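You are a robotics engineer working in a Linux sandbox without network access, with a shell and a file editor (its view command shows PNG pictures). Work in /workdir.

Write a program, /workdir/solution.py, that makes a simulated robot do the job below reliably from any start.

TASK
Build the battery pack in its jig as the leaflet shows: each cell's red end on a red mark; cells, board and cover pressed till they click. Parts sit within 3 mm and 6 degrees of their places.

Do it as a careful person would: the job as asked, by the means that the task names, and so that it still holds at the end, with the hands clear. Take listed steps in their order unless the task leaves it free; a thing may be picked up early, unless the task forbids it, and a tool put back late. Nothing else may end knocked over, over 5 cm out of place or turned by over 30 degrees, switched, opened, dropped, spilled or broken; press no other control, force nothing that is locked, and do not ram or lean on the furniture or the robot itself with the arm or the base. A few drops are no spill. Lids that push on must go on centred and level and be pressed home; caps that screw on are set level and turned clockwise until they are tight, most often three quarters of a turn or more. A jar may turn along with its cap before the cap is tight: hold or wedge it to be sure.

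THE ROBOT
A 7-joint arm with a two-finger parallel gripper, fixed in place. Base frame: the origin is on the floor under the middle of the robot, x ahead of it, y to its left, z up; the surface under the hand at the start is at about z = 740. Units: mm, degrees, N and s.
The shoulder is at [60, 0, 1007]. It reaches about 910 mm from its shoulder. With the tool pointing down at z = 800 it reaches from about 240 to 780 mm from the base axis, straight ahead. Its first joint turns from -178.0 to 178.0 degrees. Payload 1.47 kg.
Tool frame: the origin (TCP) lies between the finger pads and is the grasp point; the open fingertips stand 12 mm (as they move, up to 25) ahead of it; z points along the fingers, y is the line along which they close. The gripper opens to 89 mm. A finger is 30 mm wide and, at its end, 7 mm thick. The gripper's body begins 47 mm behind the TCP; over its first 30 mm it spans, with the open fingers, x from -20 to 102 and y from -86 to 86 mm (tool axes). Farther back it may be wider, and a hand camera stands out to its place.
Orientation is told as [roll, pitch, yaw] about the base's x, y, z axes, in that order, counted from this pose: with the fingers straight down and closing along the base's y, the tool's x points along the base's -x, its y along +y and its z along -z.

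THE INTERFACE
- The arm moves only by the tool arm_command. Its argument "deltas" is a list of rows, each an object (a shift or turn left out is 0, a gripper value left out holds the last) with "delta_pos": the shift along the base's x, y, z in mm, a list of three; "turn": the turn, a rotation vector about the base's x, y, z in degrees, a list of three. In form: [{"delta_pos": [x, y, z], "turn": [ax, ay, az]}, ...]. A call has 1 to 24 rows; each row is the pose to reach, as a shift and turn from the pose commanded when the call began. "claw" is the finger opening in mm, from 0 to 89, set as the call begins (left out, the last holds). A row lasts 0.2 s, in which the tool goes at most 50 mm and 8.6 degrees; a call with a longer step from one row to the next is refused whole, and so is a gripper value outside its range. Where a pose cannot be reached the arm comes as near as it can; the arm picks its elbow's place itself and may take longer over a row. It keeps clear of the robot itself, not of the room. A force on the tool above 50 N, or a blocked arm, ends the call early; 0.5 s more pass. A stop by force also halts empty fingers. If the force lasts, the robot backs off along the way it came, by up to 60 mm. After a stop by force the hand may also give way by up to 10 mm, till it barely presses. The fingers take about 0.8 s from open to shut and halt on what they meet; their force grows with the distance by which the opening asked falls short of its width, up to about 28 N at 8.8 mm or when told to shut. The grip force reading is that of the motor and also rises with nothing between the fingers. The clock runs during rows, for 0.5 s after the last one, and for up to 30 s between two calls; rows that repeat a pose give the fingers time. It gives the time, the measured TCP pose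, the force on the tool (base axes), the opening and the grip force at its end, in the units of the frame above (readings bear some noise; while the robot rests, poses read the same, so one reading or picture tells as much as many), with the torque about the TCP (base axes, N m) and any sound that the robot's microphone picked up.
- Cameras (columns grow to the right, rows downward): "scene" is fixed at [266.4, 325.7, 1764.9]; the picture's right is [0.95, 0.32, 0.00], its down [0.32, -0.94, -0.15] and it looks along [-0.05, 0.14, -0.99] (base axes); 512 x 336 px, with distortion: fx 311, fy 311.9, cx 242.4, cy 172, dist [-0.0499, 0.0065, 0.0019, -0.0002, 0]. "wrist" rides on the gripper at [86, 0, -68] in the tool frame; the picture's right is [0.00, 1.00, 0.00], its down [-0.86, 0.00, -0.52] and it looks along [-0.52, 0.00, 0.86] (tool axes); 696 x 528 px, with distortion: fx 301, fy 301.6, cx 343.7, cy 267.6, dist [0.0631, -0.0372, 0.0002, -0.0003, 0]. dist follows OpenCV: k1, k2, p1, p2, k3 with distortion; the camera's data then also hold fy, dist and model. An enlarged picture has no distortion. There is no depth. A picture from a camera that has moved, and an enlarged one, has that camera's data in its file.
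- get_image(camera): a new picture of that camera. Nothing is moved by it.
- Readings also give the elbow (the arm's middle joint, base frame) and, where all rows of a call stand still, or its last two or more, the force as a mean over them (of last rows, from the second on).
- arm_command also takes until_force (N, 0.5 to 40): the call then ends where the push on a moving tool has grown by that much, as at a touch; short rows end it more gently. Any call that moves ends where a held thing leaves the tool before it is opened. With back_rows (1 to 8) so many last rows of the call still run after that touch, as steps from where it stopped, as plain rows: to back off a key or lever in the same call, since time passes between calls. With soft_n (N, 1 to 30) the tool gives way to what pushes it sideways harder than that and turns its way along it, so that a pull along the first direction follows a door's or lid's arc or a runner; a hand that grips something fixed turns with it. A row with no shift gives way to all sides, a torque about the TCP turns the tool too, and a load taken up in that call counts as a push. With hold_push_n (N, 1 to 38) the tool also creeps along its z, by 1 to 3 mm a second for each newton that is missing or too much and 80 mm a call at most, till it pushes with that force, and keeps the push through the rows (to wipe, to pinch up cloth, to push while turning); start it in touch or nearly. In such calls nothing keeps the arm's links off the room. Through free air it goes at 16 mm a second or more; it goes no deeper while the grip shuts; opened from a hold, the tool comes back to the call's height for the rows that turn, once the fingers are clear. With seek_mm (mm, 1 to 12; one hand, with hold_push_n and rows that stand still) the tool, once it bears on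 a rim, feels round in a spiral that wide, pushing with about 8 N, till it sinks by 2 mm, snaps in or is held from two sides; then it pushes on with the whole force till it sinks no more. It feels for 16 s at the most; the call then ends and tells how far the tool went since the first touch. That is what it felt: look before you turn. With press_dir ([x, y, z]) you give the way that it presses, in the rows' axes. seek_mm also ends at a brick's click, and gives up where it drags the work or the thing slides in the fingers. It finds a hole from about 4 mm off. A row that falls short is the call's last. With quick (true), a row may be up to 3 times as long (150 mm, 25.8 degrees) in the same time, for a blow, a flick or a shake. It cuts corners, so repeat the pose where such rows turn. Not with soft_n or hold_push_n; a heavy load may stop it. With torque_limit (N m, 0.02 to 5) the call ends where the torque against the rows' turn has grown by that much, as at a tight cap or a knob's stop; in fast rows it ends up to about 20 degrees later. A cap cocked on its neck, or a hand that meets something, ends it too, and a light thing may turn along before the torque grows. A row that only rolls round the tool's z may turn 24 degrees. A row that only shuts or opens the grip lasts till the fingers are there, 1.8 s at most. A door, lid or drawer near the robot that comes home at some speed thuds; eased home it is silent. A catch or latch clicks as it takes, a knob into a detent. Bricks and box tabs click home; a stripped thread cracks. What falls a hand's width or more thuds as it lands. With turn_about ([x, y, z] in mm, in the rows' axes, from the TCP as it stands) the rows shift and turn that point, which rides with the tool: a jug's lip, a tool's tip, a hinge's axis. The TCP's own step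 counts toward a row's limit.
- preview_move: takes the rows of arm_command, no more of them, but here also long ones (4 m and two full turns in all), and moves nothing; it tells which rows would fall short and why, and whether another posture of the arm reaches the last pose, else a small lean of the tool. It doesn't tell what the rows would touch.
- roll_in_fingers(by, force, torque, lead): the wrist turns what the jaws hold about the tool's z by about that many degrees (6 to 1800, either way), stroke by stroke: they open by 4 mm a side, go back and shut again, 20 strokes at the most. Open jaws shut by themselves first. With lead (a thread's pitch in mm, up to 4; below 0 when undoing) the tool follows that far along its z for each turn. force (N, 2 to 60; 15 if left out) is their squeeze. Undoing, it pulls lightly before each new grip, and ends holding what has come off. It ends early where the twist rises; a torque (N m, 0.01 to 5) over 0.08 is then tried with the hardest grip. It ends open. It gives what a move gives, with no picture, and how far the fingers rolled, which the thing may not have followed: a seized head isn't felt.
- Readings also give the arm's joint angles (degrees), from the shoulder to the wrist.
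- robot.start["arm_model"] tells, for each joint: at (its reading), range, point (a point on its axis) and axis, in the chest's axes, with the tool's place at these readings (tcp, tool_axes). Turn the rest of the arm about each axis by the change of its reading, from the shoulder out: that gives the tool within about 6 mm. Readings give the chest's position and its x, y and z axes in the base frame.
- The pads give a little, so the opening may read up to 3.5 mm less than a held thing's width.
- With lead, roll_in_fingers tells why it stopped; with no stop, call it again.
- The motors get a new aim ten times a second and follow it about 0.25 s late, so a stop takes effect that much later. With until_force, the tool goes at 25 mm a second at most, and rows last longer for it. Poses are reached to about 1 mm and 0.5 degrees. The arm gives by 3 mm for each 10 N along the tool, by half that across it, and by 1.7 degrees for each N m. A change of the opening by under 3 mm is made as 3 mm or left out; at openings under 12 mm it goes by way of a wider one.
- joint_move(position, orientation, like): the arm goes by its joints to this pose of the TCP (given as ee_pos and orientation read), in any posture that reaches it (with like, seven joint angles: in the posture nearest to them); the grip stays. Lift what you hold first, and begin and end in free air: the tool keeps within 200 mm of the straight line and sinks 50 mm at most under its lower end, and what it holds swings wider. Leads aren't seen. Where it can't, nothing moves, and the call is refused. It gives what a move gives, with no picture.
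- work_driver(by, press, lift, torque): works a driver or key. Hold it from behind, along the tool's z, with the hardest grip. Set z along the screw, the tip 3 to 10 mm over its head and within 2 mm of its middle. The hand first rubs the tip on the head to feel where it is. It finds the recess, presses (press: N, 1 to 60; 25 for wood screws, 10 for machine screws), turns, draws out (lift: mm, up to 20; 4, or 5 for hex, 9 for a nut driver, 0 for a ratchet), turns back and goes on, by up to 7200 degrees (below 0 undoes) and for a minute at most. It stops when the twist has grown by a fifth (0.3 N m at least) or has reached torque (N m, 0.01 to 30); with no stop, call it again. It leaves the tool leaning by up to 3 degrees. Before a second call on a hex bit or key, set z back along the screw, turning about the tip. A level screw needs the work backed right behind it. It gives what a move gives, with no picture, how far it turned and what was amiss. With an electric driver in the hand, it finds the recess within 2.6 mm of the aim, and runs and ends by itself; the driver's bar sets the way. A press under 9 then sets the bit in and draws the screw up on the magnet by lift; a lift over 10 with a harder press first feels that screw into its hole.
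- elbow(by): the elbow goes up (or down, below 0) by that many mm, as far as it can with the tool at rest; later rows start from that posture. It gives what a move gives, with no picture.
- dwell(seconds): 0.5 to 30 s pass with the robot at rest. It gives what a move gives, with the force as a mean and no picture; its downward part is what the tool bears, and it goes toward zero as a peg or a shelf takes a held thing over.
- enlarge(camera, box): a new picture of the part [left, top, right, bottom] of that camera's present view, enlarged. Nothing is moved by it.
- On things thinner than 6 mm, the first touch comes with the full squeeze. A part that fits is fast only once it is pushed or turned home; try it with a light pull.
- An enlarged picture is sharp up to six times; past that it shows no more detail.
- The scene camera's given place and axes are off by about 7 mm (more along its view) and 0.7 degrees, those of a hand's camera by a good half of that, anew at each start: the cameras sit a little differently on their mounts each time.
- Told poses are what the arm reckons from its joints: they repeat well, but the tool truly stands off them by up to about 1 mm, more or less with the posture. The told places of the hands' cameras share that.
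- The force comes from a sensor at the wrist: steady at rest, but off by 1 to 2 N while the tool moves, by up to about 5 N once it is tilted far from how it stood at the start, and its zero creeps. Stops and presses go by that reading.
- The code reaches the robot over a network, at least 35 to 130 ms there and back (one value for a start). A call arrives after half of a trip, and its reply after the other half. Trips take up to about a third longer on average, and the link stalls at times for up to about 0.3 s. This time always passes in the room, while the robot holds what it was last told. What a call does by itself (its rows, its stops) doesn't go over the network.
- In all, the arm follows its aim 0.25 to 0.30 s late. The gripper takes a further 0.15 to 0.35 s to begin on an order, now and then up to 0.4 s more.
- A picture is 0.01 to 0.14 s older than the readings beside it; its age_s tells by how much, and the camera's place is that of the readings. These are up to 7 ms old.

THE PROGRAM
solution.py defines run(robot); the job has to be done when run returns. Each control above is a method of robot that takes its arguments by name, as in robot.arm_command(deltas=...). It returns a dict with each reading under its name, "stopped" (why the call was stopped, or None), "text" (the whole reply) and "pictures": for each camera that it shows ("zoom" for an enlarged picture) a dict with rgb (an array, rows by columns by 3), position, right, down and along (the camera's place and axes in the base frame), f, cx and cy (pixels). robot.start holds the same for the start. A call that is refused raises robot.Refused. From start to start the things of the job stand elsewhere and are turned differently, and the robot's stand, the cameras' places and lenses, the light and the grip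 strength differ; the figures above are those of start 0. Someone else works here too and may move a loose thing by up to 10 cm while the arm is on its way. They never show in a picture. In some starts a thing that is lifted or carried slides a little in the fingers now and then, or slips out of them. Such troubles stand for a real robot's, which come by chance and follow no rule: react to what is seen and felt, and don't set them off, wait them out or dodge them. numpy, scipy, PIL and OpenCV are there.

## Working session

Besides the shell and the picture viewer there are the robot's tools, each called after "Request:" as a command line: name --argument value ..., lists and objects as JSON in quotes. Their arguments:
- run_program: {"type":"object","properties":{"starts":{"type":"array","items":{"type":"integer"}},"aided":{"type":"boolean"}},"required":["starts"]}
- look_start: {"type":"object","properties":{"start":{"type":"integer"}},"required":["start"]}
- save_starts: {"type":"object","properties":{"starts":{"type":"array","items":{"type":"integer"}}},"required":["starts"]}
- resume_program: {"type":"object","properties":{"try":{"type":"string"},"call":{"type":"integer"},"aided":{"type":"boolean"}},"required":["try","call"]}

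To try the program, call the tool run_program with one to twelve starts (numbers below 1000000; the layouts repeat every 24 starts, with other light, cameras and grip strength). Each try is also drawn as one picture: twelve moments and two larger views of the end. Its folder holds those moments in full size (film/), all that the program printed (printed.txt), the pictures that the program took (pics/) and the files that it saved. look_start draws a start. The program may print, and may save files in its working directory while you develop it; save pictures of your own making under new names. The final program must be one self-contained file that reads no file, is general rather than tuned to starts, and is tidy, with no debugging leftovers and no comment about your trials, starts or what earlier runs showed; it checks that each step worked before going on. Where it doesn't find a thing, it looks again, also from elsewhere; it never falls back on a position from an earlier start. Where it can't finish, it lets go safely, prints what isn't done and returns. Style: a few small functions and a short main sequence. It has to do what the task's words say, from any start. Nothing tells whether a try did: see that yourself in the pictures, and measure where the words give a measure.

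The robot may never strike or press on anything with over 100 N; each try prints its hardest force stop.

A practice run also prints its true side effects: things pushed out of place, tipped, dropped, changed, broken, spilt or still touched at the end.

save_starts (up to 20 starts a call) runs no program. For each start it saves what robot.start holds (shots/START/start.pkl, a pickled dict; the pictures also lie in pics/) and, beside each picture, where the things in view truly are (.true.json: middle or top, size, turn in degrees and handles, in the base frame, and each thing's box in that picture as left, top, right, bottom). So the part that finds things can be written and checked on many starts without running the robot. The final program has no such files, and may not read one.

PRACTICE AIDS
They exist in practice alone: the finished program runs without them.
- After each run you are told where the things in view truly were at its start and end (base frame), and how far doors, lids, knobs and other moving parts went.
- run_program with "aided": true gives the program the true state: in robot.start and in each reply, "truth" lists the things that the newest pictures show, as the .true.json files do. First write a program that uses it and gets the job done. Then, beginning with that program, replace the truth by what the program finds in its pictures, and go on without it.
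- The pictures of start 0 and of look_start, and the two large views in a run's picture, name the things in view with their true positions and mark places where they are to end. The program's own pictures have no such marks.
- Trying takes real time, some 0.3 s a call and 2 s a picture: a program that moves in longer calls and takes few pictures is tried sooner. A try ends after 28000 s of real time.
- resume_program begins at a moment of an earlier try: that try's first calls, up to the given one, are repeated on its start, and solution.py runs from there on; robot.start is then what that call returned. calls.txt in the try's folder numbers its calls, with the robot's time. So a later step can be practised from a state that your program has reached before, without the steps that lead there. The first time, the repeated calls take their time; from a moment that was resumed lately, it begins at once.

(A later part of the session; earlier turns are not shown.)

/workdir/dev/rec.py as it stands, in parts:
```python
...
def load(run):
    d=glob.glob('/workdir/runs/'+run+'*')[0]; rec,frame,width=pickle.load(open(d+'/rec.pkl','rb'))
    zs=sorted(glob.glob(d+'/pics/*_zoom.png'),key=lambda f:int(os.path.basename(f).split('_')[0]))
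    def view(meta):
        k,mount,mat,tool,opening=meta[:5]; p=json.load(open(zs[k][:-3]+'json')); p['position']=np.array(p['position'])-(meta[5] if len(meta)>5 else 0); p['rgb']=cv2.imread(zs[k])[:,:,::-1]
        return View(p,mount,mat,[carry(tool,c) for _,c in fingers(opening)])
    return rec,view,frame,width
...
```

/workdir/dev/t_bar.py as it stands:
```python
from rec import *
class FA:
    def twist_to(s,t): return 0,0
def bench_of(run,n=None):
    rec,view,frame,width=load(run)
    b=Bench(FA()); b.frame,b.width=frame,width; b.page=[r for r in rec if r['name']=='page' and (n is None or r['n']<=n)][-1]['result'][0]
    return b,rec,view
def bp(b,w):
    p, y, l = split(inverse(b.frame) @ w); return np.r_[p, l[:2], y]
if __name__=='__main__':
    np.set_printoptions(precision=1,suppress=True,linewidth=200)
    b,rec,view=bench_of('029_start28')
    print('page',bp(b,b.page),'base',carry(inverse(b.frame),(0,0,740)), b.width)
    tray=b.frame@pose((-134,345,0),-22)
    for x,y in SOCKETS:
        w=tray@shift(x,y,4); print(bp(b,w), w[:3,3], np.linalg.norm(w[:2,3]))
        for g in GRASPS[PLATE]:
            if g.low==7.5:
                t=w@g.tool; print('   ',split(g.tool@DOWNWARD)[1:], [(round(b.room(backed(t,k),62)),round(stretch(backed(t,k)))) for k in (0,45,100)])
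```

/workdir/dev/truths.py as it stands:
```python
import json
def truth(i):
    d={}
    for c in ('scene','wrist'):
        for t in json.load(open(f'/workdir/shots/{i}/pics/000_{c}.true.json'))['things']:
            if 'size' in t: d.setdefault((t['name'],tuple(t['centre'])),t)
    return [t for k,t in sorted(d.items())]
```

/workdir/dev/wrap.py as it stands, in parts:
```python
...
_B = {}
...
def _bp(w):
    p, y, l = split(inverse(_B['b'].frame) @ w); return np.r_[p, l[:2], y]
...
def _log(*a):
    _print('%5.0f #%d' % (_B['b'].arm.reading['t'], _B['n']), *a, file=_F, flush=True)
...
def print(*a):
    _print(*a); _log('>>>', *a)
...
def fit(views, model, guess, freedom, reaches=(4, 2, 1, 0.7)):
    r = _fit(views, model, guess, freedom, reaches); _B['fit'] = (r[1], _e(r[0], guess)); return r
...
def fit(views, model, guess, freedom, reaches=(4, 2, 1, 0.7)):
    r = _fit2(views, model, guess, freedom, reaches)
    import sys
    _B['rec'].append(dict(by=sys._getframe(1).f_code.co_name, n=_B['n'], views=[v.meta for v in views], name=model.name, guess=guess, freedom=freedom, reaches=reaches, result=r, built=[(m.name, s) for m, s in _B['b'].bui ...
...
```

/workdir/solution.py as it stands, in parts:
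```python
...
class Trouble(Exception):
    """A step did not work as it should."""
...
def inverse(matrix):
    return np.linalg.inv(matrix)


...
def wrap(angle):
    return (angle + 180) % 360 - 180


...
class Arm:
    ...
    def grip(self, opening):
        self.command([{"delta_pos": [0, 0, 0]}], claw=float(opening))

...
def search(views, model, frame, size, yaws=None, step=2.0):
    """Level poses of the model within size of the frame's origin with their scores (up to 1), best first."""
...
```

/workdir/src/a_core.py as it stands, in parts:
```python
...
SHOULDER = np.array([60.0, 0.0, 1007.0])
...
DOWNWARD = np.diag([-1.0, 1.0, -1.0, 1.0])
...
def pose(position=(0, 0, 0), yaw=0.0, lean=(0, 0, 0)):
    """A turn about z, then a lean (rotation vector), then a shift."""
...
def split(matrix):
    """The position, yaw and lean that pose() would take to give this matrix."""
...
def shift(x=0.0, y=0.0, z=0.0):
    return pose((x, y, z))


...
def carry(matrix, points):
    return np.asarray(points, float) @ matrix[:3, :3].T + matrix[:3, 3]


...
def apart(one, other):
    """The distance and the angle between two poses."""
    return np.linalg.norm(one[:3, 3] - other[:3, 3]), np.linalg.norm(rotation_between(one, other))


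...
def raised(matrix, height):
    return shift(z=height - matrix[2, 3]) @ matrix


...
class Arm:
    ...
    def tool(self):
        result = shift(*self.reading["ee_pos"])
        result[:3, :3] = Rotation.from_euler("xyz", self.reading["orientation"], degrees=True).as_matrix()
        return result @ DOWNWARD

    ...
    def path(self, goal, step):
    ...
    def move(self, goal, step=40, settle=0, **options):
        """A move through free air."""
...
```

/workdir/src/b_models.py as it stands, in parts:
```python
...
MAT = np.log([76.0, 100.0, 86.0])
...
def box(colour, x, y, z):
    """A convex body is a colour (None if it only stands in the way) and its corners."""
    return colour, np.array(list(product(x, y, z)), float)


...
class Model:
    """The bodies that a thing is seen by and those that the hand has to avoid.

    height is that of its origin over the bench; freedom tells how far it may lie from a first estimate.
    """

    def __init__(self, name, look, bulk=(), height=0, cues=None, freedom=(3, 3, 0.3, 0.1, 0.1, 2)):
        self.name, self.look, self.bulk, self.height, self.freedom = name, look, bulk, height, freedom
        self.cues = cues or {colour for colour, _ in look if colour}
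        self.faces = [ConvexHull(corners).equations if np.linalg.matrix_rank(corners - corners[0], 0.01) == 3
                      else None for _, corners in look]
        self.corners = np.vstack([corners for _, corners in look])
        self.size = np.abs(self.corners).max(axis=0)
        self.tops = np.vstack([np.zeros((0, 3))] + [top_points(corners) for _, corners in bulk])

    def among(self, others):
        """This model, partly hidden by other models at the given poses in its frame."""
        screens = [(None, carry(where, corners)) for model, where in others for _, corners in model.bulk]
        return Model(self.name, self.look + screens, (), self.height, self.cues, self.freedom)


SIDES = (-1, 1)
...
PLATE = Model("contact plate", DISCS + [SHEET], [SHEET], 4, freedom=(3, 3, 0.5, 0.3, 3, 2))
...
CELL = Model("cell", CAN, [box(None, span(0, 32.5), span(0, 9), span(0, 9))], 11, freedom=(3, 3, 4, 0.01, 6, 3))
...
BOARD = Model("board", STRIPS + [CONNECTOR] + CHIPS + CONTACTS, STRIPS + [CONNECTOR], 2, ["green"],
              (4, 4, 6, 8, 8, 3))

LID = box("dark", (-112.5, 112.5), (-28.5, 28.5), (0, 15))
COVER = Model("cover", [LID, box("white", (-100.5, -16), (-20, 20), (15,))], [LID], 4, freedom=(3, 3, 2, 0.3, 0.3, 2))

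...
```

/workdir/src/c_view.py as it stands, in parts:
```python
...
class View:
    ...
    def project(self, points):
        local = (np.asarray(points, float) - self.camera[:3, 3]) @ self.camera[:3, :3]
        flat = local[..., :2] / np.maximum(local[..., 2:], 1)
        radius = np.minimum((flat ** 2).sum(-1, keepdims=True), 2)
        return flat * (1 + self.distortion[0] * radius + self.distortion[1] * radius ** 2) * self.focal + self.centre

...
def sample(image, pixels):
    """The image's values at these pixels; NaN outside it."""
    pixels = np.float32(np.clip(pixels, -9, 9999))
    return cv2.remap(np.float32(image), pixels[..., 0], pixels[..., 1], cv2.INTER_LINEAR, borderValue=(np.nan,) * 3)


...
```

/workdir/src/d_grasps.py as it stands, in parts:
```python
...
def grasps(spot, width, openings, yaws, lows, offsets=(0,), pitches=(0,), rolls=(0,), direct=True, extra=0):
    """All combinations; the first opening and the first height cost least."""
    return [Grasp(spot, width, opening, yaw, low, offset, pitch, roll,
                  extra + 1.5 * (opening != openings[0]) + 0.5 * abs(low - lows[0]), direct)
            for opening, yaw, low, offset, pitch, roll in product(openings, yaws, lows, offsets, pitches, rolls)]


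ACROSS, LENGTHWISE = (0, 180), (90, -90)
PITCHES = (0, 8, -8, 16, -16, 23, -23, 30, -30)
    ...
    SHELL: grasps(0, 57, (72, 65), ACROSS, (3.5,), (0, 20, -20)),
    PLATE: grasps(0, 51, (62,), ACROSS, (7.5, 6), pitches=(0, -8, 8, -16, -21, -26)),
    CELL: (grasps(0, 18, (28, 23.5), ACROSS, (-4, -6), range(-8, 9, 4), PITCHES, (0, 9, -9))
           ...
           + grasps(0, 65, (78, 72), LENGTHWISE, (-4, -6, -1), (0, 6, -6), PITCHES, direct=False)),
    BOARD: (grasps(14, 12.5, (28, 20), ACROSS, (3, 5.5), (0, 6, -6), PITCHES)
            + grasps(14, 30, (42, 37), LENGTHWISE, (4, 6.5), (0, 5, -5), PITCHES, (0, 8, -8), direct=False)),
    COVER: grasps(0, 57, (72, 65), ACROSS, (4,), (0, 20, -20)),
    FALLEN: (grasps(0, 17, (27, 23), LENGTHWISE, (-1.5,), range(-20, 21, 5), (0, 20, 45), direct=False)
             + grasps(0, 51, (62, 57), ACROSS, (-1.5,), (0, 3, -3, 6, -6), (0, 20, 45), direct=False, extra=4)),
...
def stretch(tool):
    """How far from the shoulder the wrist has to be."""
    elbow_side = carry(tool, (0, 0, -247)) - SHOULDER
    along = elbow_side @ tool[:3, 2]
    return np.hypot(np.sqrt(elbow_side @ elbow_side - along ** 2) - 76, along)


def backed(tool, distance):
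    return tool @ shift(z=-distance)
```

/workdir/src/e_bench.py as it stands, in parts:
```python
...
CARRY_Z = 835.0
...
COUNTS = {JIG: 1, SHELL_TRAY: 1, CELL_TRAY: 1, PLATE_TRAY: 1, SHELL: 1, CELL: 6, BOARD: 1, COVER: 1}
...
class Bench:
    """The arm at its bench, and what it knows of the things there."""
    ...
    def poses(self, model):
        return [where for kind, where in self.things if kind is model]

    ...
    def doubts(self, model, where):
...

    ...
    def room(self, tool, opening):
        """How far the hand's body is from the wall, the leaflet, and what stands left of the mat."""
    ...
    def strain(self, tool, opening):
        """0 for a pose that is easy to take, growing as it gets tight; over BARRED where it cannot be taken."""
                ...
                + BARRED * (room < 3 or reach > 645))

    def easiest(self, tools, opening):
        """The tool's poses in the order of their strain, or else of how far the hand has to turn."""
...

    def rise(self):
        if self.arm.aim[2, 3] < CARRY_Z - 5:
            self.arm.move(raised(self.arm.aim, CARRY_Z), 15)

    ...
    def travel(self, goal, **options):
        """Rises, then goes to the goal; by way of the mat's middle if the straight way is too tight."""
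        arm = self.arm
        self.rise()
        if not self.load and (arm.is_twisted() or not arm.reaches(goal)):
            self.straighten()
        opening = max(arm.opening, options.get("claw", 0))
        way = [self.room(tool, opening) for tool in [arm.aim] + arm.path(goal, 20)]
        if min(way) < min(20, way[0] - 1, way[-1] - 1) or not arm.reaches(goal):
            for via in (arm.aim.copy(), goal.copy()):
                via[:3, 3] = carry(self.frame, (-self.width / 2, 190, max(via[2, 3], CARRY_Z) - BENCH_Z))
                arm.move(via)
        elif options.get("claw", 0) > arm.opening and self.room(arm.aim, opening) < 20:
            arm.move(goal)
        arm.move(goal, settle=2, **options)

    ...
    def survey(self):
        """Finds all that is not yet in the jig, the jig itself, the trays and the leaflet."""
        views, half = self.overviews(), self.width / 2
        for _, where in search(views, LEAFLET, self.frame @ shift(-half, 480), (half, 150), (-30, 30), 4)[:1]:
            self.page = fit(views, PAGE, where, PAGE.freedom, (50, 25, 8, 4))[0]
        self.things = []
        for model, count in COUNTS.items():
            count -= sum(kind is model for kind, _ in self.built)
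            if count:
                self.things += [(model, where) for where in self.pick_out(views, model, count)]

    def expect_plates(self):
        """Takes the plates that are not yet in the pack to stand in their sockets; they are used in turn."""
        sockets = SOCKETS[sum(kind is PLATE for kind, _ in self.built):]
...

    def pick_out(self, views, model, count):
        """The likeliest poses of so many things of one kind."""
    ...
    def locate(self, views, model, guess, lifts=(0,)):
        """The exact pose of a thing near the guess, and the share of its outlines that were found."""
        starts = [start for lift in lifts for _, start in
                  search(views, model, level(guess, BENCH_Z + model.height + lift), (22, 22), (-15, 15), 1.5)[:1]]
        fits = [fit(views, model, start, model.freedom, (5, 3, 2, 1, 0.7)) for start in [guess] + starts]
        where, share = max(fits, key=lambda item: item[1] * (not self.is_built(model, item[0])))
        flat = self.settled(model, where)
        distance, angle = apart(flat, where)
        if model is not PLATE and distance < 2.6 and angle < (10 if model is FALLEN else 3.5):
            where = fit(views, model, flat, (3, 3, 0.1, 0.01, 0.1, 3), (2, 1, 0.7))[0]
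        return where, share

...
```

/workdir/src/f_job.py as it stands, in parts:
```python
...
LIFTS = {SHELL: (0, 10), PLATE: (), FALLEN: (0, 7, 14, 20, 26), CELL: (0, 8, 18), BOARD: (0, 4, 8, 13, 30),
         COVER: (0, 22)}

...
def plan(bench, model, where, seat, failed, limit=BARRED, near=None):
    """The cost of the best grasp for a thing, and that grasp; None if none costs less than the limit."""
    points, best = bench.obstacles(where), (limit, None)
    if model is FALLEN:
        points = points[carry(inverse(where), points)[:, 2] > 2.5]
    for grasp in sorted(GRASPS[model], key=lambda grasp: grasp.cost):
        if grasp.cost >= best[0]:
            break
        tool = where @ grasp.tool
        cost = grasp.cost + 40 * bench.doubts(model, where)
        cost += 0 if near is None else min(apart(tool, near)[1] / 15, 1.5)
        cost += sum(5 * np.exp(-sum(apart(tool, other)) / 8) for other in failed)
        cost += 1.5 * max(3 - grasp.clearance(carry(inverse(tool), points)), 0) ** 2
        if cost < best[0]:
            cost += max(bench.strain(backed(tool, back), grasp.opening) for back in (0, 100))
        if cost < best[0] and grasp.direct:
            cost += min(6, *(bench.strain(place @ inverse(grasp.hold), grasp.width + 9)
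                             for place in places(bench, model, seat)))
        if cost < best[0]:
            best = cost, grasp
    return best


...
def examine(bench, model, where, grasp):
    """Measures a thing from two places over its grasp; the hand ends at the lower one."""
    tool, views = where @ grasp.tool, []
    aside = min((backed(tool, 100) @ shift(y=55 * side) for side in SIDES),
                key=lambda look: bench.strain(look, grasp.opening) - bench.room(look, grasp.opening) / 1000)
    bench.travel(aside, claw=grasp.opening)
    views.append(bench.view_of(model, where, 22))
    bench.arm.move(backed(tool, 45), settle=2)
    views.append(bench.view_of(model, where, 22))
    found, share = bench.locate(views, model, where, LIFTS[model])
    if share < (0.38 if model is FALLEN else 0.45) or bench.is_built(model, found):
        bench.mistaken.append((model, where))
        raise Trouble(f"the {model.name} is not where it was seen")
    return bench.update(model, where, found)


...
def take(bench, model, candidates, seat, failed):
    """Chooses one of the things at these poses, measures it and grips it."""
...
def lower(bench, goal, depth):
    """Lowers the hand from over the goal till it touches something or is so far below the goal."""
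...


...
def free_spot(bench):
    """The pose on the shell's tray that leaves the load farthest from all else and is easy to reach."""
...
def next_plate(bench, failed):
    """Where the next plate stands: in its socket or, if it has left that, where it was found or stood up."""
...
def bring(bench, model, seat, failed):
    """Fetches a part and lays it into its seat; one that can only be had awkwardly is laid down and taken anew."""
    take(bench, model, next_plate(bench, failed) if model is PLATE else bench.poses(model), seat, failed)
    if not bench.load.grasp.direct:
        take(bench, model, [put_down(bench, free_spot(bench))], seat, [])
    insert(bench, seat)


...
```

```bash
cd /workdir && cp -r src src_029 && python - <<'E'
import re
def sub(f,a,b,n=1):
    s=open(f).read(); assert s.count(a)>=1,(f,a); open(f,'w').write(s.replace(a,b) if n==0 else s.replace(a,b,n))
sub('src/d_grasps.py','''def backed(tool, distance):
    return tool @ shift(z=-distance)''','''def tucked(tool):
    """The pose, drawn toward the shoulder by as much as it lies beyond easy reach."""
    inward = (SHOULDER - tool[:3, 3]) * (1, 1, 0)
    return shift(*inward * max(stretch(tool) - 635, 0) / np.linalg.norm(inward)) @ tool


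def backed(tool, distance):
    return tool @ shift(z=-distance)''')
sub('src/d_grasps.py','''    PLATE: grasps(0, 51, (62,), ACROSS, (7.5, 6), pitches=(0, -8, 8, -16, -21, -26)),''','''    PLATE: (grasps(0, 51, (62,), ACROSS, (7.5, 6), pitches=(0, -8, 8, -16, -21, -26))
            + grasps(0, 51, (62,), ACROSS, (9,), (0,), (0, -8, 8, -16, -21), (4, -4), extra=8)),''')
sub('src/d_grasps.py','''    BOARD: (grasps(14, 12.5, (28, 20), ACROSS, (3, 5.5), (0, 6, -6), PITCHES)
            + grasps(14, 30, (42, 37), LENGTHWISE, (4, 6.5), (0, 5, -5), PITCHES, (0, 8, -8), direct=False)),''','''    BOARD: (grasps(14, 12.5, (28, 20), ACROSS, (3, 5.5), (0, 6, -6), PITCHES)
            + grasps(14, 12.5, (20,), ACROSS, (5, 7), (0,), PITCHES, (9, -9, 17, -17), extra=2)
            + grasps(14, 30, (42, 37), LENGTHWISE, (4, 6.5), (0, 5, -5), PITCHES, direct=False)
            + grasps(14, 30, (37,), LENGTHWISE, (6,), (0,), PITCHES, (7, -7), direct=False, extra=10)),''')
sub('src/e_bench.py','''            self.arm.move(raised(self.arm.aim, CARRY_Z), 15)''','''            self.arm.move(tucked(raised(self.arm.aim, CARRY_Z)), 15)''')
sub('src/e_bench.py','''        arm = self.arm
        self.rise()
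        if not self.load and''','''        arm, goal = self.arm, tucked(goal)
        self.rise()
        if not self.load and''')
sub('src/f_job.py','''            cost += max(bench.strain(backed(tool, back), grasp.opening) for back in (0, 100))''','''            cost += max(bench.strain(at, grasp.opening) for at in (tool, backed(tool, 24), tucked(backed(tool, 100))))''')
sub('src/f_job.py','''    aside = min((backed(tool, 100) @ shift(y=55 * side) for side in SIDES),''','''    aside = min((tucked(backed(tool, 100) @ shift(y=55 * side)) for side in SIDES),''')
sub('src/f_job.py','''    bench.arm.move(backed(tool, 45), settle=2)''','''    bench.arm.move(tucked(backed(tool, 45)), settle=2)''')
E
cd dev; cat data.py | head -30; cat > t_lay2.py <<'E'
from t_bar import *
from truths import truth
from multiprocessing import Pool
np.set_printoptions(precision=0,suppress=True,linewidth=200)
def job(k):
    ds=sorted(glob.glob('/workdir/runs/02[2-9]_start%d'%k)+glob.glob('/workdir/runs/02[2-9]_start%d'%(k+24)))
    d=[d for d in ds if os.path.exists(d+'/rec.pkl')][-1]
    rec,frame,width=pickle.load(open(d+'/rec.pkl','rb'))
    b=Bench(FA()); b.frame,b.width=frame,width
    b.page=[r for r in rec if r['name']=='page'][1]['result'][0]
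    n=[r['n'] for r in rec if r['name']=='page'][1]
    for m,c in COUNTS.items():
        ch=[]
        for r in sorted([r for r in rec if r['n']==n and r['name']==m.name],key=lambda r:-r['result'][1]):
            if all(apart(r['result'][0],o)[0]>14 for o in ch): ch.append(r['result'][0])
        b.things+=[(m,w) for w in ch[:c]]
    b.expect_plates(); out=[]
    for m in (PLATE,BOARD,CELL):
        for w in b.poses(m):
            c,g=plan(b,m,w,shift(z=11),[])
            if c>12:
                t=w@g.tool if g else None
                out.append('%s %.0f'%(m.name[:7],c)+('' if g is None else ' [%s s%.0f r%.0f%s]'%(split(g.tool@DOWNWARD)[2][:2],stretch(t),b.room(t,g.opening),'' if g.direct else ' st')))
    return k,out
with Pool(8) as p:
    for k,o in p.map(job,range(24)): print(k,*o,sep=' | ')
E
python t_lay2.py
```

```text
import sys,glob,pickle,os; sys.path.insert(0,'/workdir')
from mont import mont
import numpy as np, cv2
np.set_printoptions(precision=2,suppress=True,linewidth=200)
def source(files=None):
    g={}
    for f in files or sorted(glob.glob('/workdir/src/*.py')): exec(compile(open(f).read(),f,'exec'),g)
    return g
def logs(which=None):
    for s in which or range(24,48):
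        f=glob.glob('/workdir/runs/01[56]_start%d/log.pkl'%s)
        if f: yield (s,)+pickle.load(open(f[0],'rb'))
def tag(im,t):
    im=np.ascontiguousarray(im[:,:,::-1]) if im.ndim==3 else im.copy(); cv2.putText(im,str(t),(5,28),0,1,(0,255,255) if im.ndim==3 else 255,2); return im
0 | cell 14 [[23.  0.] s447 r53 st]
1
2
3
4 | contact 13 [[  4. -21.] s622 r29]
5
6
7
8 | board 16 [[ 16. -23.] s624 r11]
9
10
11
12 | cell 17 [[  9. -23.] s634 r17]
13
14
15
16
17 | board 18 [[-17. -16.] s599 r17]
18
19
20 | cell 16 [[23. -0.] s630 r20 st]
21
22
23
```

```bash
cd /workdir/dev && cat > t18b.py <<'E'
from t_bar import *
np.set_printoptions(precision=2,suppress=True,linewidth=200)
b,rec,view=bench_of('029_start18')
def vals(v,p):
    red, green, blue = np.moveaxis(np.log(v.rgb + 4) - v.mat + MAT, -1, 0)
    light = (red + green + blue) / 3 - MAT.mean()
    px=v.project(p)[None]
    return np.array([np.median(sample(m,px)) for m in (red-green,blue-green,light)])
for n in (439,462,485):
  rs=[r for r in rec if abs(r['n']-n)<3 and r['name']=='page']
  vs=[view(m) for m in rs[0]['views']]
  T=pose((494,-309,740),5)
  for v in vs: print(n,vals(v,carry(T,[(x,0,13) for x in range(-55,56,5)])))
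r=[r for r in rec if r['n']==425][-1]; W=r['result'][0]
for m in r['views']:
    v=view(m); print('top',vals(v,carry(W,[(x,0,1.6) for x in (-48,-36,-8,35,48,61)])),'conn',vals(v,carry(W,[(x,5.3,13) for x in (3,10,20)])))
E
python t18b.py; cat ../mkd.sh; cat drop*.py | head -60
```

```text
439 [-0.14 -0.44 -0.2 ]
439 [-0.14 -0.43 -0.2 ]
462 [-0.14 -0.46 -0.21]
462 [-0.14 -0.46 -0.2 ]
485 [-0.13 -0.4  -0.14]
485 [-0.13 -0.39 -0.19]
top [-0.86 -0.51 -0.62] conn [ 0.01 -0.1   0.48]
top [-0.81 -0.47 -0.63] conn [ 0.02 -0.1   0.25]
#!/bin/sh
# usage: mkd.sh what when nsteps seed
cd /workdir && cat src/*.py dev/wrap.py dev/drop2.py > solution.py && echo "WHAT, WHEN, SEED = '$1', $2, $4; STEPS = STEPS[:$3]" >> solution.py && python -c "import solution"

# ============ drop experiment
def run(robot):
    global _F
    _F = open('log.txt', 'w')
    bench = Bench(Arm(robot)); arm = bench.arm; out = dict(views=[], drops=[])
    rng = np.random.default_rng(int(abs(robot.start['ee_pos'][0] * 100)))
    def shot(tag, v):
        out['views'].append((tag, v.meta, [t for t in arm.robot.get_image(camera='scene')['truth'] if 0] ))
    def truth():
        r = arm.robot.get_image(camera='wrist'); return [t for t in r['truth'] if t['name'] == 'contact plate']
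    prepare(bench); build(bench, *STEPS[0]); bench.inspect()
    for k, frac in enumerate((1, 0, rng.uniform(.3, .9), 0)):
        try:
            model, seat = STEPS[1 + (k + int(rng.integers(0, 4))) % 4]
            where, grasp = choose(bench, model, seat, [])
            where, grasp, hold = take(bench, model, where, grasp, seat, [])
            bench.mistaken.append((model, where))
            place = min(places(bench, model, seat), key=lambda at: bench.strain(at @ inverse(hold), 60))
            if frac == 0:
                arm.move(raised(arm.aim, CARRY_Z - 5), 15)
                arm.follow([raised(arm.aim, CARRY_Z + 4 * j) for j in range(4)], claw=62)
            else:
                arm.move(raised(arm.aim, CARRY_Z), 15)
                P = arm.path(raised(place @ inverse(hold), CARRY_Z), 30); n = int(len(P) * frac)
                arm.follow(P[:max(n - 2, 1)]); arm.follow(P[max(n - 2, 1):n + 2] or [arm.aim], claw=62)
            arm.robot.dwell(seconds=1.5)
        except Trouble as e: print('T', e)
    for _ in range(3):
        for v in bench.overviews(): out['views'].append(('over', v.meta))
        T = truth()
    out['truth'] = T
    bench.inspect(); out['views'].append(('inspect', (_B['k'], bench.mount, bench.mat, arm.tool, arm.opening)))
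    for i, t in enumerate(T):
        c = np.array(t['centre']); _log('TRUE', np.round(carry(inverse(bench.frame), c)), 'pack', np.round(carry(inverse(bench.pack), c)), 'tray', np.round(carry(inverse(bench.poses(PLATE_TRAY)[0]), c)), t['yaw'], t['tilt'], t['size'], t['foot_top_z'])
        if t['tilt'] < 10 and abs(c[2] - 753) < 1: continue
        for h, yaw in ((130, 0), (130, 180), (75, 0), (75, 90), (75, 180), (75, 270)):
            look = pose(c + [0, 0, h], split(bench.frame)[1] + yaw) @ DOWNWARD
            if bench.strain(look, 62) < 1:
                try:
                    bench.travel(look, claw=62)
                    out['views'].append((i, bench.view(carry(shift(*c), box(None, span(0, 50), span(0, 50), (0,))[1])).meta))
                except Trouble as e: print('T', e)
    out.update(frame=bench.frame, width=bench.width, pack=bench.pack, things=[(m.name, w) for m, w in bench.things])
    _pickle.dump(out, open('drop.pkl', 'wb'))

# ============ recovery practice: let go of plates on the way, stop after the plates
_insert = insert
_rng = None
def insert(bench, seat):
    global _rng
    arm, load = bench.arm, bench.load
    if _rng is None: _rng = np.random.default_rng(int(abs(arm.robot.r.start['ee_pos'][0] * 100) + abs(arm.robot.r.start['force'][0]*100)) + SEED)
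    key = len(bench.built)
    if load.model.name == WHAT and key in WHEN and key not in _B.setdefault('dropped', []):
        _B['dropped'].append(key)
        place = min(places(bench, load.model, seat), key=lambda at: bench.strain(at @ inverse(load.hold), 60))
        arm.move(raised(arm.aim, CARRY_Z), 15)
        P = arm.path(raised(place @ inverse(load.hold), CARRY_Z), 20); frac = min(_rng.uniform(0.05, 1.4), 1); n = int(len(P) * frac)
        w = load.grasp.width + 11
```

```bash
cd /workdir && cat dev/drop2.py | tail -12; cat > dev/ed.py <<'E'
def sub(f,a,b):
    f='/workdir/src/'+f; s=open(f).read(); assert s.count(a)==1,(f,a,s.count(a)); open(f,'w').write(s.replace(a,b))
E
cd dev && python - <<'E'
from ed import sub
sub('b_models.py','''    "gold":''','''    "olive": ((-0.4, 0.05), (-9, -0.29), (-9, 0.15)),
    "laminate": ((-9, 0.05), (-9, -0.27), (-9, 0.15)),
    "gold":''')
sub('b_models.py','''    height is that of its origin over the bench; freedom tells how far it may lie from a first estimate.
    """

    def __init__(self, name, look, bulk=(), height=0, cues=None, freedom=(3, 3, 0.3, 0.1, 0.1, 2)):
        self.name, self.look, self.bulk, self.height, self.freedom = name, look, bulk, height, freedom
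''','''    height is that of its origin over the bench; freedom tells how far it may lie from a first estimate,
    and turns are the ways it may lie that look alike from afar.
    """

    def __init__(self, name, look, bulk=(), height=0, cues=None, freedom=(3, 3, 0.3, 0.1, 0.1, 2), turns=(np.eye(4),)):
        self.name, self.look, self.bulk, self.height = name, look, bulk, height
        self.freedom, self.turns = freedom, turns
''')
sub('b_models.py','''
LID = box(''','''TUMBLED = Model("tumbled board", [box("laminate", (-65, 65), (-6.5, 6.5), (4.9, 6.5)),
                                  box("olive", (-64.9, 64.9), (-6.4, 6.4), (6.5,)),
                                  box("grey", (-1, 29), (-6.3, 6.3), (-6.5, 4.9))], (), 6.5, ["laminate"],
                (4, 4, 6, 15, 8, 3), [pose(lean=(roll, 0, 0)) @ pose(yaw=yaw) for roll in (0, 90, -90, 180) for yaw in (0, 180)])

LID = box(''')
sub('d_grasps.py','''    COVER: grasps(''','''    TUMBLED: grasps(14, 13, (28, 20), ACROSS, (-3, -1), (0, 6, -6), PITCHES, (0, 90, -90, 180), direct=False),
    COVER: grasps(''')
sub('e_bench.py','''                self.things += [(model, where) for where in self.pick_out(views, model, count)]
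''','''                self.things += [(model, where) for where in self.pick_out(views, model, count)]
        if all(self.doubts(BOARD, where) for where in self.poses(BOARD)):
            self.things += [(TUMBLED, where) for where in self.pick_out(views, TUMBLED, 1)]
''')
sub('e_bench.py','''        fits = [fit(views, model, start, model.freedom, (5, 3, 2, 1, 0.7)) for start in [guess] + starts]
''','''        fits = [fit(views, model, start @ turn, model.freedom, (5, 3, 2, 1, 0.7))
                for start, turn in product([guess] + starts, model.turns)]
''')
sub('f_job.py','''         COVER: (0, 22)}''','''         TUMBLED: (0, 8, 20), COVER: (0, 22)}''')
sub('f_job.py','''def insert(bench, seat):''','''def tip_over(bench, failed):
    """Takes the board from its back or side and lets it tip by a quarter turn toward lying face up."""
    take(bench, TUMBLED, bench.poses(TUMBLED), None, failed)
    arm, load, spot = bench.arm, bench.load, free_spot(bench)
    _, sideways, upward = (inverse(arm.tool @ load.hold) @ load.origin)[:3, 2]
    lean = pose(lean=(np.copysign(48, -sideways) * (upward > -0.7), 0, 0))
    goal = bench.easiest([spot @ pose((0, 0, 9), yaw) @ lean @ inverse(load.hold) for yaw in ACROSS], 22)[0]
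    bench.travel(raised(goal, CARRY_Z))
    lower(bench, goal, 0)
    arm.grip(20)
    bench.load = None
    arm.move(backed(arm.aim, 30), 5)


def insert(bench, seat):''')
sub('f_job.py','''    take(bench, model, next_plate(bench, failed) if''','''    if model is BOARD and bench.poses(TUMBLED):
        tip_over(bench, failed)
        raise Trouble("the board did not lie face up")
    take(bench, model, next_plate(bench, failed) if''')
E
cat > flip.py <<'E'

# ============ recovery practice: drop the board with the hand leaning
_insert = insert
STEPS = [STEPS[0], STEPS[-2]]
def insert(bench, seat):
    arm, load = bench.arm, bench.load
    if load.model is BOARD and not _B.get('dropped'):
        _B['dropped'] = 1
        rng = np.random.default_rng(int(abs(arm.robot.r.start['ee_pos'][0] * 100)) + SEED)
        for _ in range(99):
            goal = bench.frame @ pose((rng.uniform(-450, -60), rng.uniform(60, 420), rng.uniform(35, 70)), rng.uniform(-180, 180)) @ pose(lean=(rng.choice([-1, 1]) * rng.uniform(45, 60), 0, 0)) @ inverse(load.hold)
            if bench.strain(goal, 40) < 1 and stretch(goal) > 300: break
        bench.travel(raised(goal, CARRY_Z)); arm.move(goal); arm.grip(40); arm.move(backed(goal, 40)); _log('DROP', _bp(goal @ load.hold))
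        raise Trouble('test drop')
    return _insert(bench, seat)
E
cat > ../mkf.sh <<'E'
#!/bin/sh
cd /workdir && cat src/*.py dev/wrap.py dev/flip.py > solution.py && echo "SEED = $1" >> solution.py && python -c "import solution"
E
chmod +x ../mkf.sh; ../mkf.sh 0; cat > t18c.py <<'E'
from t_bar import *
np.set_printoptions(precision=2,suppress=True,linewidth=200)
b,rec,view=bench_of('029_start18')
for n in (439,462,485):
  rs=[r for r in rec if abs(r['n']-n)<3 and r['name']=='page']
  vs=[view(m) for m in rs[0]['views']]
  print([(round(s,2),bp(b,w)) for s,w in search(vs,TUMBLED,b.frame@shift(-b.width/2,250,6.5),(b.width/2+20,280))[:5]])
E
python t18c.py
```

```text
    if load.model.name == WHAT and key in WHEN and key not in _B.setdefault('dropped', []):
        _B['dropped'].append(key)
        place = min(places(bench, load.model, seat), key=lambda at: bench.strain(at @ inverse(load.hold), 60))
        arm.move(raised(arm.aim, CARRY_Z), 15)
        P = arm.path(raised(place @ inverse(load.hold), CARRY_Z), 20); frac = min(_rng.uniform(0.05, 1.4), 1); n = int(len(P) * frac)
        w = load.grasp.width + 11
        stopped = arm.follow(P[:max(n - 3, 1)])
        if stopped: raise Trouble('natural ' + stopped)
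        arm.follow(P[max(n - 3, 1):n + 1] or [arm.aim], claw=w)
        arm.robot.dwell(seconds=1.5)
        raise Trouble('TEST DROP at %.2f' % frac)
    return _insert(bench, seat)
[(np.float32(0.83), array([-86.5 , 300.  ,   6.5 ,   0.  ,   0.  , -85.85]))]
[(np.float32(0.81), array([-86.5 , 302.  ,   6.5 ,   0.  ,   0.  , -85.85]))]
[(np.float32(0.8), array([-86.5 , 300.  ,   6.5 ,   0.  ,   0.  , -85.85]))]
```

```bash
cd /workdir/dev && python - <<'E'
from ed import sub
sub('f_job.py','''    lean = pose(lean=(np.copysign(48, -sideways) * (upward > -0.7), 0, 0))
    goal = bench.easiest([spot @ pose((0, 0, 9), yaw) @ lean @ inverse(load.hold) for yaw in ACROSS], 22)[0]
    bench.travel(raised(goal, CARRY_Z))
    lower(bench, goal, 0)
    arm.grip(20)
    bench.load = None
    arm.move(backed(arm.aim, 30), 5)
''','''    tipped = pose((0, 0, 9), lean=(np.copysign(48, -sideways), 0, 0)) @ inverse(load.hold)
    goal = bench.easiest([spot @ pose(yaw=yaw) @ tipped for yaw in ACROSS], 20)[0]
    if upward < -0.7 or bench.strain(goal, 20) > 15:
        goal = spot @ inverse(load.hold)
    bench.travel(raised(goal, CARRY_Z))
    lower(bench, goal, 0)
    arm.grip(20)
    bench.load = None
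    arm.move(backed(arm.aim, 30), 5)
''')
E
../mkf.sh 0
```

```text
(no output)
```

Request:
run_program --starts '[18,27,1,11]'

```text
start 18: the program ran to its end; ended at 237 s after 209 calls; force stops 0; side effects: none; picture: runs/030_start18/film.png
truly, at the start (base frame, mm): battery jig middle [495.0, 40.0, 749.0], turned -90.0 degrees; battery shell middle [374.0, 121.0, 756.0], turned -89.0 degrees; contact plate middle [566.0, -155.0, 753.0], turned -94.0 degrees; contact plate middle [563.0, -197.0, 753.0], turned -94.0 degrees; contact plate middle [560.0, -239.0, 753.0], turned -94.0 degrees; contact plate middle [557.0, -281.0, 753.0], turned -94.0 degrees; protection board middle [493.0, -347.0, 746.0], turned -1.0 degrees; battery cover middle [286.0, 119.0, 751.0], turned -89.0 degrees; lithium cell middle [646.0, -359.0, 749.0], turned -15.0 degrees; lithium cell middle [371.0, -308.0, 749.0], turned 73.0 degrees; lithium cell middle [275.0, -328.0, 749.0], turned 160.0 degrees; lithium cell middle [396.0, -96.0, 753.0], turned -90.0 degrees; lithium cell middle [334.0, -193.0, 753.0], turned -17.0 degrees; plate tray middle [530.0, -216.0, 746.0], turned -94.0 degrees; cell tray middle [344.0, -146.0, 747.0], turned -90.0 degrees; battery leaflet middle [767.0, 12.0, 873.0], turned -77.0 degrees
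truly, at the end (base frame, mm): battery jig middle [495.0, 40.0, 749.0], turned -90.0 degrees; battery shell middle [495.0, 40.0, 764.0], turned -90.0 degrees; contact plate middle [566.0, -155.0, 753.0], turned -94.0 degrees; contact plate middle [563.0, -197.0, 753.0], turned -94.0 degrees; contact plate middle [560.0, -239.0, 753.0], turned -94.0 degrees; contact plate middle [557.0, -281.0, 753.0], turned -94.0 degrees; protection board middle [495.0, 40.0, 779.0], turned -90.0 degrees; battery cover middle [286.0, 119.0, 751.0], turned -89.0 degrees; lithium cell middle [219.0, -196.0, 749.0], turned -81.0 degrees; lithium cell middle [646.0, -359.0, 749.0], turned -15.0 degrees; lithium cell middle [371.0, -308.0, 749.0], turned 73.0 degrees; lithium cell middle [275.0, -328.0, 749.0], turned 160.0 degrees; lithium cell middle [396.0, -96.0, 753.0], turned -90.0 degrees; lithium cell middle [334.0, -193.0, 753.0], turned -17.0 degrees; shell tray middle [330.0, 120.0, 743.0], turned -89.0 degrees; cell tray middle [344.0, -146.0, 747.0], turned -90.0 degrees
Trouble: test drop
Trouble: no board is in sight and in reach
Trouble: the fingers met something at the tumbled board
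The battery pack is built.

start 27: the program ran to its end; ended at 397 s after 333 calls; force stops 0; side effects: none; picture: runs/030_start27/film.png
truly, at the start (base frame, mm): battery jig middle [5.0, 625.0, 749.0], turned 159.0 degrees; battery shell middle [-15.0, 474.0, 756.0], turned 0.0 degrees; contact plate middle [251.0, 660.0, 753.0], turned -4.0 degrees; contact plate middle [292.0, 658.0, 753.0], turned -4.0 degrees; contact plate middle [334.0, 655.0, 753.0], turned -4.0 degrees; contact plate middle [376.0, 652.0, 753.0], turned -4.0 degrees; protection board middle [435.0, 608.0, 746.0], turned 101.0 degrees; battery cover middle [-15.0, 386.0, 751.0], turned 0.0 degrees; lithium cell middle [428.0, 376.0, 749.0], turned -120.0 degrees; lithium cell middle [425.0, 435.0, 749.0], turned -127.0 degrees; lithium cell middle [205.0, 430.0, 753.0], turned 180.0 degrees; lithium cell middle [305.0, 430.0, 753.0], turned 0.0 degrees; lithium cell middle [128.0, 470.0, 749.0], turned -96.0 degrees; lithium cell middle [305.0, 482.0, 753.0], turned 180.0 degrees; shell tray middle [-15.0, 430.0, 743.0], turned 0.0 degrees; cell tray middle [255.0, 430.0, 747.0], turned 0.0 degrees
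truly, at the end (base frame, mm): battery jig middle [5.0, 625.0, 749.0], turned 159.0 degrees; battery shell middle [5.0, 625.0, 764.0], turned -21.0 degrees; contact plate middle [251.0, 660.0, 753.0], turned -4.0 degrees; contact plate middle [292.0, 658.0, 753.0], turned -4.0 degrees; contact plate middle [334.0, 655.0, 753.0], turned -4.0 degrees; contact plate middle [376.0, 652.0, 753.0], turned -4.0 degrees; protection board middle [-15.0, 491.0, 750.0], turned 177.0 degrees; battery cover middle [-15.0, 386.0, 751.0], turned 0.0 degrees; lithium cell middle [428.0, 376.0, 749.0], turned -120.0 degrees; lithium cell middle [425.0, 435.0, 749.0], turned -127.0 degrees; lithium cell middle [205.0, 430.0, 753.0], turned 180.0 degrees; lithium cell middle [305.0, 430.0, 753.0], turned 0.0 degrees; lithium cell middle [128.0, 470.0, 749.0], turned -96.0 degrees; lithium cell middle [305.0, 482.0, 753.0], turned 180.0 degrees; battery leaflet middle [72.0, 840.0, 873.0], turned -2.0 degrees; shell tray middle [-15.0, 430.0, 743.0], turned 0.0 degrees
truly, parts that move: print key slides from 0 (shut) to 2 (open) mm: -0 at the start, -0 to -0 on the way, -0 at the end
Trouble: test drop
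Trouble: no tumbled board is in sight and in reach
Trouble: a pose is out of reach
Trouble: the tumbled board is not where it was seen
Trouble: the board did not lie face up
Trouble: no board is in sight and in reach
Trouble: no board is in sight and in reach
Trouble: no board is in sight and in reach
Trouble: no board is in sight and in reach
Not done: board

start 1: the program ran to its end; ended at 327 s after 271 calls; force stops 0; side effects: none; picture: runs/030_start1/film.png
truly, at the start (base frame, mm): battery jig middle [568.0, 107.0, 749.0], turned -99.0 degrees; battery shell middle [430.0, 107.0, 756.0], turned -88.0 degrees; contact plate middle [589.0, -93.0, 753.0], turned -90.0 degrees; contact plate middle [589.0, -135.0, 753.0], turned -90.0 degrees; contact plate middle [589.0, -177.0, 753.0], turned -90.0 degrees; contact plate middle [588.0, -219.0, 753.0], turned -90.0 degrees; protection board middle [699.0, -316.0, 746.0], turned 4.0 degrees; battery cover middle [342.0, 104.0, 751.0], turned -88.0 degrees; lithium cell middle [310.0, -321.0, 749.0], turned 69.0 degrees; lithium cell middle [388.0, -336.0, 749.0], turned -136.0 degrees; lithium cell middle [380.0, -105.0, 753.0], turned 90.0 degrees; lithium cell middle [380.0, -205.0, 753.0], turned -90.0 degrees; lithium cell middle [432.0, -105.0, 753.0], turned -90.0 degrees; lithium cell middle [270.0, -31.0, 749.0], turned 90.0 degrees; shell tray middle [386.0, 106.0, 743.0], turned -88.0 degrees; print key middle [667.0, 310.0, 831.0], slid to -0.0 (shut 0.0, open 2.0)
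truly, at the end (base frame, mm): battery jig middle [568.0, 107.0, 749.0], turned -99.0 degrees; battery shell middle [568.0, 107.0, 764.0], turned -99.0 degrees; contact plate middle [589.0, -93.0, 753.0], turned -90.0 degrees; contact plate middle [589.0, -135.0, 753.0], turned -90.0 degrees; contact plate middle [589.0, -177.0, 753.0], turned -90.0 degrees; contact plate middle [588.0, -219.0, 753.0], turned -90.0 degrees; protection board middle [559.0, -297.0, 746.0], turned 149.0 degrees; battery cover middle [342.0, 104.0, 751.0], turned -88.0 degrees; lithium cell middle [310.0, -321.0, 749.0], turned 69.0 degrees; lithium cell middle [388.0, -336.0, 749.0], turned -136.0 degrees; lithium cell middle [380.0, -105.0, 753.0], turned 90.0 degrees; lithium cell middle [380.0, -205.0, 753.0], turned -90.0 degrees; lithium cell middle [432.0, -105.0, 753.0], turned -90.0 degrees; lithium cell middle [270.0, -31.0, 749.0], turned 90.0 degrees; shell tray middle [386.0, 106.0, 743.0], turned -88.0 degrees; battery leaflet middle [830.0, 35.0, 873.0], turned -96.0 degrees
truly, parts that move: print key slides from 0 (shut) to 2 (open) mm: -0 at the start, -0 to -0 on the way, -0 at the end
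Trouble: test drop
Trouble: no tumbled board is in sight and in reach
Trouble: no tumbled board is in sight and in reach
Trouble: no tumbled board is in sight and in reach
Trouble: no tumbled board is in sight and in reach
Trouble: no tumbled board is in sight and in reach
Trouble: no tumbled board is in sight and in reach
Trouble: no tumbled board is in sight and in reach
Trouble: no tumbled board is in sight and in reach
Not done: board

start 11: the program ran to its end; ended at 395 s after 351 calls; force stops 0; side effects: none; picture: runs/030_start11/film.png
truly, at the start (base frame, mm): battery jig middle [495.0, -60.0, 749.0], turned -90.0 degrees; battery shell middle [372.0, 29.0, 756.0], turned -92.0 degrees; contact plate middle [546.0, -255.0, 753.0], turned -83.0 degrees; contact plate middle [552.0, -297.0, 753.0], turned -83.0 degrees; contact plate middle [557.0, -339.0, 753.0], turned -83.0 degrees; contact plate middle [562.0, -380.0, 753.0], turned -83.0 degrees; protection board middle [472.0, -361.0, 757.0], turned 77.0 degrees; battery cover middle [284.0, 32.0, 751.0], turned -92.0 degrees; lithium cell middle [602.0, -144.0, 749.0], turned -36.0 degrees; lithium cell middle [233.0, -417.0, 749.0], turned 126.0 degrees; lithium cell middle [332.0, -130.0, 749.0], turned 13.0 degrees; lithium cell middle [330.0, -305.0, 753.0], turned -90.0 degrees; lithium cell middle [382.0, -205.0, 753.0], turned -90.0 degrees; lithium cell middle [335.0, -429.0, 749.0], turned -123.0 degrees; print key middle [617.0, 210.0, 831.0], slid to -0.0 (shut 0.0, open 2.0); shell tray middle [328.0, 30.0, 743.0], turned -92.0 degrees
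truly, at the end (base frame, mm): battery jig middle [495.0, -60.0, 749.0], turned -90.0 degrees; battery shell middle [495.0, -60.0, 764.0], turned -90.0 degrees; contact plate middle [546.0, -255.0, 753.0], turned -83.0 degrees; contact plate middle [552.0, -297.0, 753.0], turned -83.0 degrees; contact plate middle [557.0, -339.0, 753.0], turned -83.0 degrees; contact plate middle [562.0, -380.0, 753.0], turned -83.0 degrees; protection board middle [412.0, -309.0, 751.0], turned 160.0 degrees; battery cover middle [284.0, 32.0, 751.0], turned -92.0 degrees; lithium cell middle [602.0, -144.0, 749.0], turned -36.0 degrees; lithium cell middle [233.0, -417.0, 749.0], turned 126.0 degrees; lithium cell middle [332.0, -130.0, 749.0], turned 13.0 degrees; lithium cell middle [330.0, -305.0, 753.0], turned -90.0 degrees; lithium cell middle [382.0, -205.0, 753.0], turned -90.0 degrees; lithium cell middle [335.0, -429.0, 749.0], turned -123.0 degrees; cell tray middle [330.0, -255.0, 747.0], turned -90.0 degrees; plate tray middle [522.0, -322.0, 746.0], turned -83.0 degrees
truly, parts that move: print key slides from 0 (shut) to 2 (open) mm: -0 at the start, -0 to -0 on the way, -0 at the end
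Trouble: test drop
Trouble: the tumbled board is not where it was seen
Trouble: the fingers met something at the tumbled board
Trouble: the fingers met something at the tumbled board
Trouble: the tumbled board is not where it was seen
Trouble: the fingers met something at the tumbled board
Trouble: the fingers met something at the tumbled board
Trouble: the tumbled board is not where it was seen
Trouble: the fingers met something at the tumbled board
Not done: board
```

```bash
cd /workdir && for s in 18 27 1 11; do echo == $s; sed -n '/DROP/,$p' runs/030_start$s/log.txt | grep -v "inspect\|straighten\|NOREACH\|locate jig\|sits" | sed -E 's/survey.*(cell \[[^]]*\] \| )/survey /; s/cover \[[^]]*\]//' | cut -c1-200 | head -24; done
```

```text
== 18
   89 #82 DROP [-270.6  221.1   68.8  -53.8   -6.7    7.1]
   89 #82 >>> Trouble: test drop
   97 #92 survey 
  115 #106 >>> Trouble: no board is in sight and in reach
  123 #116 survey  | tumbled board [-265  248    3 -177]
  148 #136   locate tumbled board share 0.54 [-263.   246.8    4.3   59.1  168.5  137.7] moved [  -1.3    1.3    1.1  122.8 -118.5   91.1]
  156 #142   touch True tool-goal [0.2 1.1 3.3] z 776.5 F [-0.4  0.3  0.9]
  156 #142 >>> Trouble: the fingers met something at the tumbled board
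  166 #153 survey board [-263  247    0    3] | 
  187 #172   locate board share 0.67 [-262.7  246.6    0.     0.    -0.     3.1] moved [ 0.7 -0.1  0.1  2.4 -0.5 -0. ]
  193 #175   took board w 30.0 cost 8.4 STAGE [ 14.    2.9  32.4 -16.   -0.  -90. ] dev [0.3 0.  0.6] room 35 stretch 404 F [0.  0.5 0.8] J[-20, 19, 2, 126, -8, 50, -16] el -5
  202 #180   touch True tool-goal [ 0.2 -0.2  1.9] z 776.9 F [0.2 0.6 0.9]
  211 #189   locate board share 0.76 [-517.8  179.9    4.    -0.     0.     0.4] moved [ 0.1  1.  -0.  -0.   0.   0. ]
  216 #192   took board w 12.0 cost 0.0 direct [14.   0.  28.5  0.   0.   0. ] dev [ 0.2  0.  -0.4] room 64 stretch 255 F [0.5 0.6 0.1] J[11, -1, 8, 158, 1, 23, -72] el 1
  220 #196   hold board share 0.56 [ 0.3 -0.1  0.4  0.  -0.2 -0.2] w 12.0 
  225 #198   touch True tool-goal [0.2 0.  2.5] z 801.4 F [0.3 0.5 1. ]
  231 #202   touch True tool-goal [ 0.8 -0.   6.8] z 811.0 F [0.3 0.5 0.7]
  233 #204    HEARD/STOP snap None [-2.8  0.  12.1] [3.6, 9.0, -0.3, 135.0, 0.3, 36.0, -86.5]
  237 #209 >>> The battery pack is built.
== 27
   88 #82 DROP [-290.4  371.    55.2   48.9   20.7 -157. ]
   88 #82 >>> Trouble: test drop
   99 #92 survey  | tumbled board [-321  421    7  -11]
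  124 #107 >>> Trouble: no tumbled board is in sight and in reach
  133 #117 survey  | tumbled board [-321  420    7  -11]
  158 #137   locate tumbled board share 0.67 [-321.6  420.5    7.     3.6   -0.6  168.6] moved [ -0.4   0.3   0.2  -1.5  -0.8 179.8]
  168 #144   took tumbled board w 13.3 cost 9.7 STAGE [12.5  0.  26.3  0.  -8.   0. ] dev [-0.4  0.  -0.2] room 11 stretch 635 F [0. 0. 0.] J[73, 67, 16, 47, -8, 63, 93] el -18
  182 #152 >>> Trouble: a pose is out of reach
  193 #158   touch True tool-goal [-0.3  0.2  2.1] z 776.7 F [ 0.3  0.3 -0.3]
  204 #171 survey  | tumbled board [-507  174   13 -180]
  226 #191   locate tumbled board share 0.44 [-507.7  173.    10.3   -3.6   -0.1   -0.2] moved [  0.7   1.4  -3.    5.   -0.1 179.7]
  226 #191 >>> Trouble: the tumbled board is not where it was seen
  237 #202 survey  | tumbled board [-508  174   13 -180]
  265 #223   locate tumbled board share 0.89 [-507.9  173.    10.5   -0.    -0.    -0.2] moved [  0.2   1.1  -2.4  -2.6  -1.1 179.5]
  275 #230   took tumbled board w 13.0 cost 6.0 STAGE [14.   0.  22.5  0.   0.   0. ] dev [-0.2  0.   0.3] room 65 stretch 401 F [-0.2  0.2 -0.3] J[86, 20, 12, 127, -7, 33, -77] el -21
  290 #236   touch True tool-goal [ 0.3 -0.   1.1] z 775.8 F [ 0.8 -0.4  0.6]
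  293 #238 >>> Trouble: the board did not lie face up
  305 #249 survey 
  321 #262 >>> Trouble: no board is in sight and in reach
  329 #272 survey 
  345 #285 >>> Trouble: no board is in sight and in reach
  355 #296 survey 
  371 #309 >>> Trouble: no board is in sight and in reach
  379 #319 survey 
== 1
  106 #84 DROP [-101.3  312.4   43.7  -36.3  -43.5 -129.9]
  106 #84 >>> Trouble: test drop
  115 #95 survey  | tumbled board [-110  314    0 -121]
  133 #108 >>> Trouble: no tumbled board is in sight and in reach
  143 #118 survey  | tumbled board [-109  314    0 -119]
  162 #132 >>> Trouble: no tumbled board is in sight and in reach
  172 #142 survey  | tumbled board [-110  314    3 -119]
  190 #155 >>> Trouble: no tumbled board is in sight and in reach
  199 #165 survey  | tumbled board [-110  314    2 -120]
  217 #178 >>> Trouble: no tumbled board is in sight and in reach
  227 #188 survey  | tumbled board [-111  314    3 -118]
  244 #201 >>> Trouble: no tumbled board is in sight and in reach
  254 #211 survey  | tumbled board [-109  313    1 -120]
  271 #224 >>> Trouble: no tumbled board is in sight and in reach
  281 #234 survey  | tumbled board [-109  313    0 -121]
  301 #248 >>> Trouble: no tumbled board is in sight and in reach
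  310 #258 survey  | tumbled board [-110  314    1 -119]
  327 #271 >>> Trouble: no tumbled board is in sight and in reach
  327 #271 >>> Not done: board
== 11
   90 #82 DROP [-189.4  200.6   50.9  -10.7  -53.4 -101.3]
   90 #82 >>> Trouble: test drop
   97 #92 survey  | tumbled board [-195  215    8 -111]
  119 #111   locate tumbled board share 0.40 [-200.   213.3    9.6   39.5  104.9 -111.2] moved [  3.2  -4.2  -0.7 -76.3  -0.5   0.4]
  119 #111 >>> Trouble: the tumbled board is not where it was seen
  128 #122 survey  | tumbled board [-194  215    7 -110]
  151 #142   locate tumbled board share 0.69 [-196.7  214.7   15.6   39.1  103.8 -110.8] moved [  0.9  -5.5   7.1 -89.4   0.7  -0.9]
  165 #149   touch True tool-goal [-0.9 -2.1  5.5] z 784.0 F [ 0.7 -0.3  0.8]
  165 #149 >>> Trouble: the fingers met something at the tumbled board
  176 #160 survey  | tumbled board [-192  214    6 -109]
  198 #179   locate tumbled board share 0.51 [-194.9  214.8   13.6   32.3   86.5 -110.3] moved [ -0.2  -3.7   7.7 -85.3   2.5  -3.8]
  208 #185   touch True tool-goal [ 0.1 -1.3  3.5] z 779.6 F [ 0.3 -0.8  2. ]
  208 #185 >>> Trouble: the fingers met something at the tumbled board
  216 #196 survey  | tumbled board [-196  215    9 -111]
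  239 #216   locate tumbled board share 0.44 [-198.   212.    16.2   39.6  104.7 -110.9] moved [  4.1  -5.    5.4 -75.5  -0.3   0.4]
  239 #216 >>> Trouble: the tumbled board is not where it was seen
  248 #227 survey  | tumbled board [-194  215    7 -110]
  269 #246   locate tumbled board share 0.76 [-196.9  215.3   15.3   39.2  103.6 -110.9] moved [  0.3  -5.3   7.1 -90.1   1.2  -1.6]
  278 #252   touch True tool-goal [-0.6 -1.9  6.1] z 784.3 F [-0.1 -0.2  1. ]
  278 #252 >>> Trouble: the fingers met something at the tumbled board
  287 #263 survey  | tumbled board [-193  214    6 -110]
  316 #285   locate tumbled board share 0.59 [-196.   215.    13.6   34.3   90.6 -110.6] moved [  0.1  -4.3   7.5 -89.5   1.7  -2.2]
  322 #287   touch True tool-goal [ 0.9 -1.9  4.9] z 783.9 F [ 0.5 -0.5  1. ]
  322 #287 >>> Trouble: the fingers met something at the tumbled board
```

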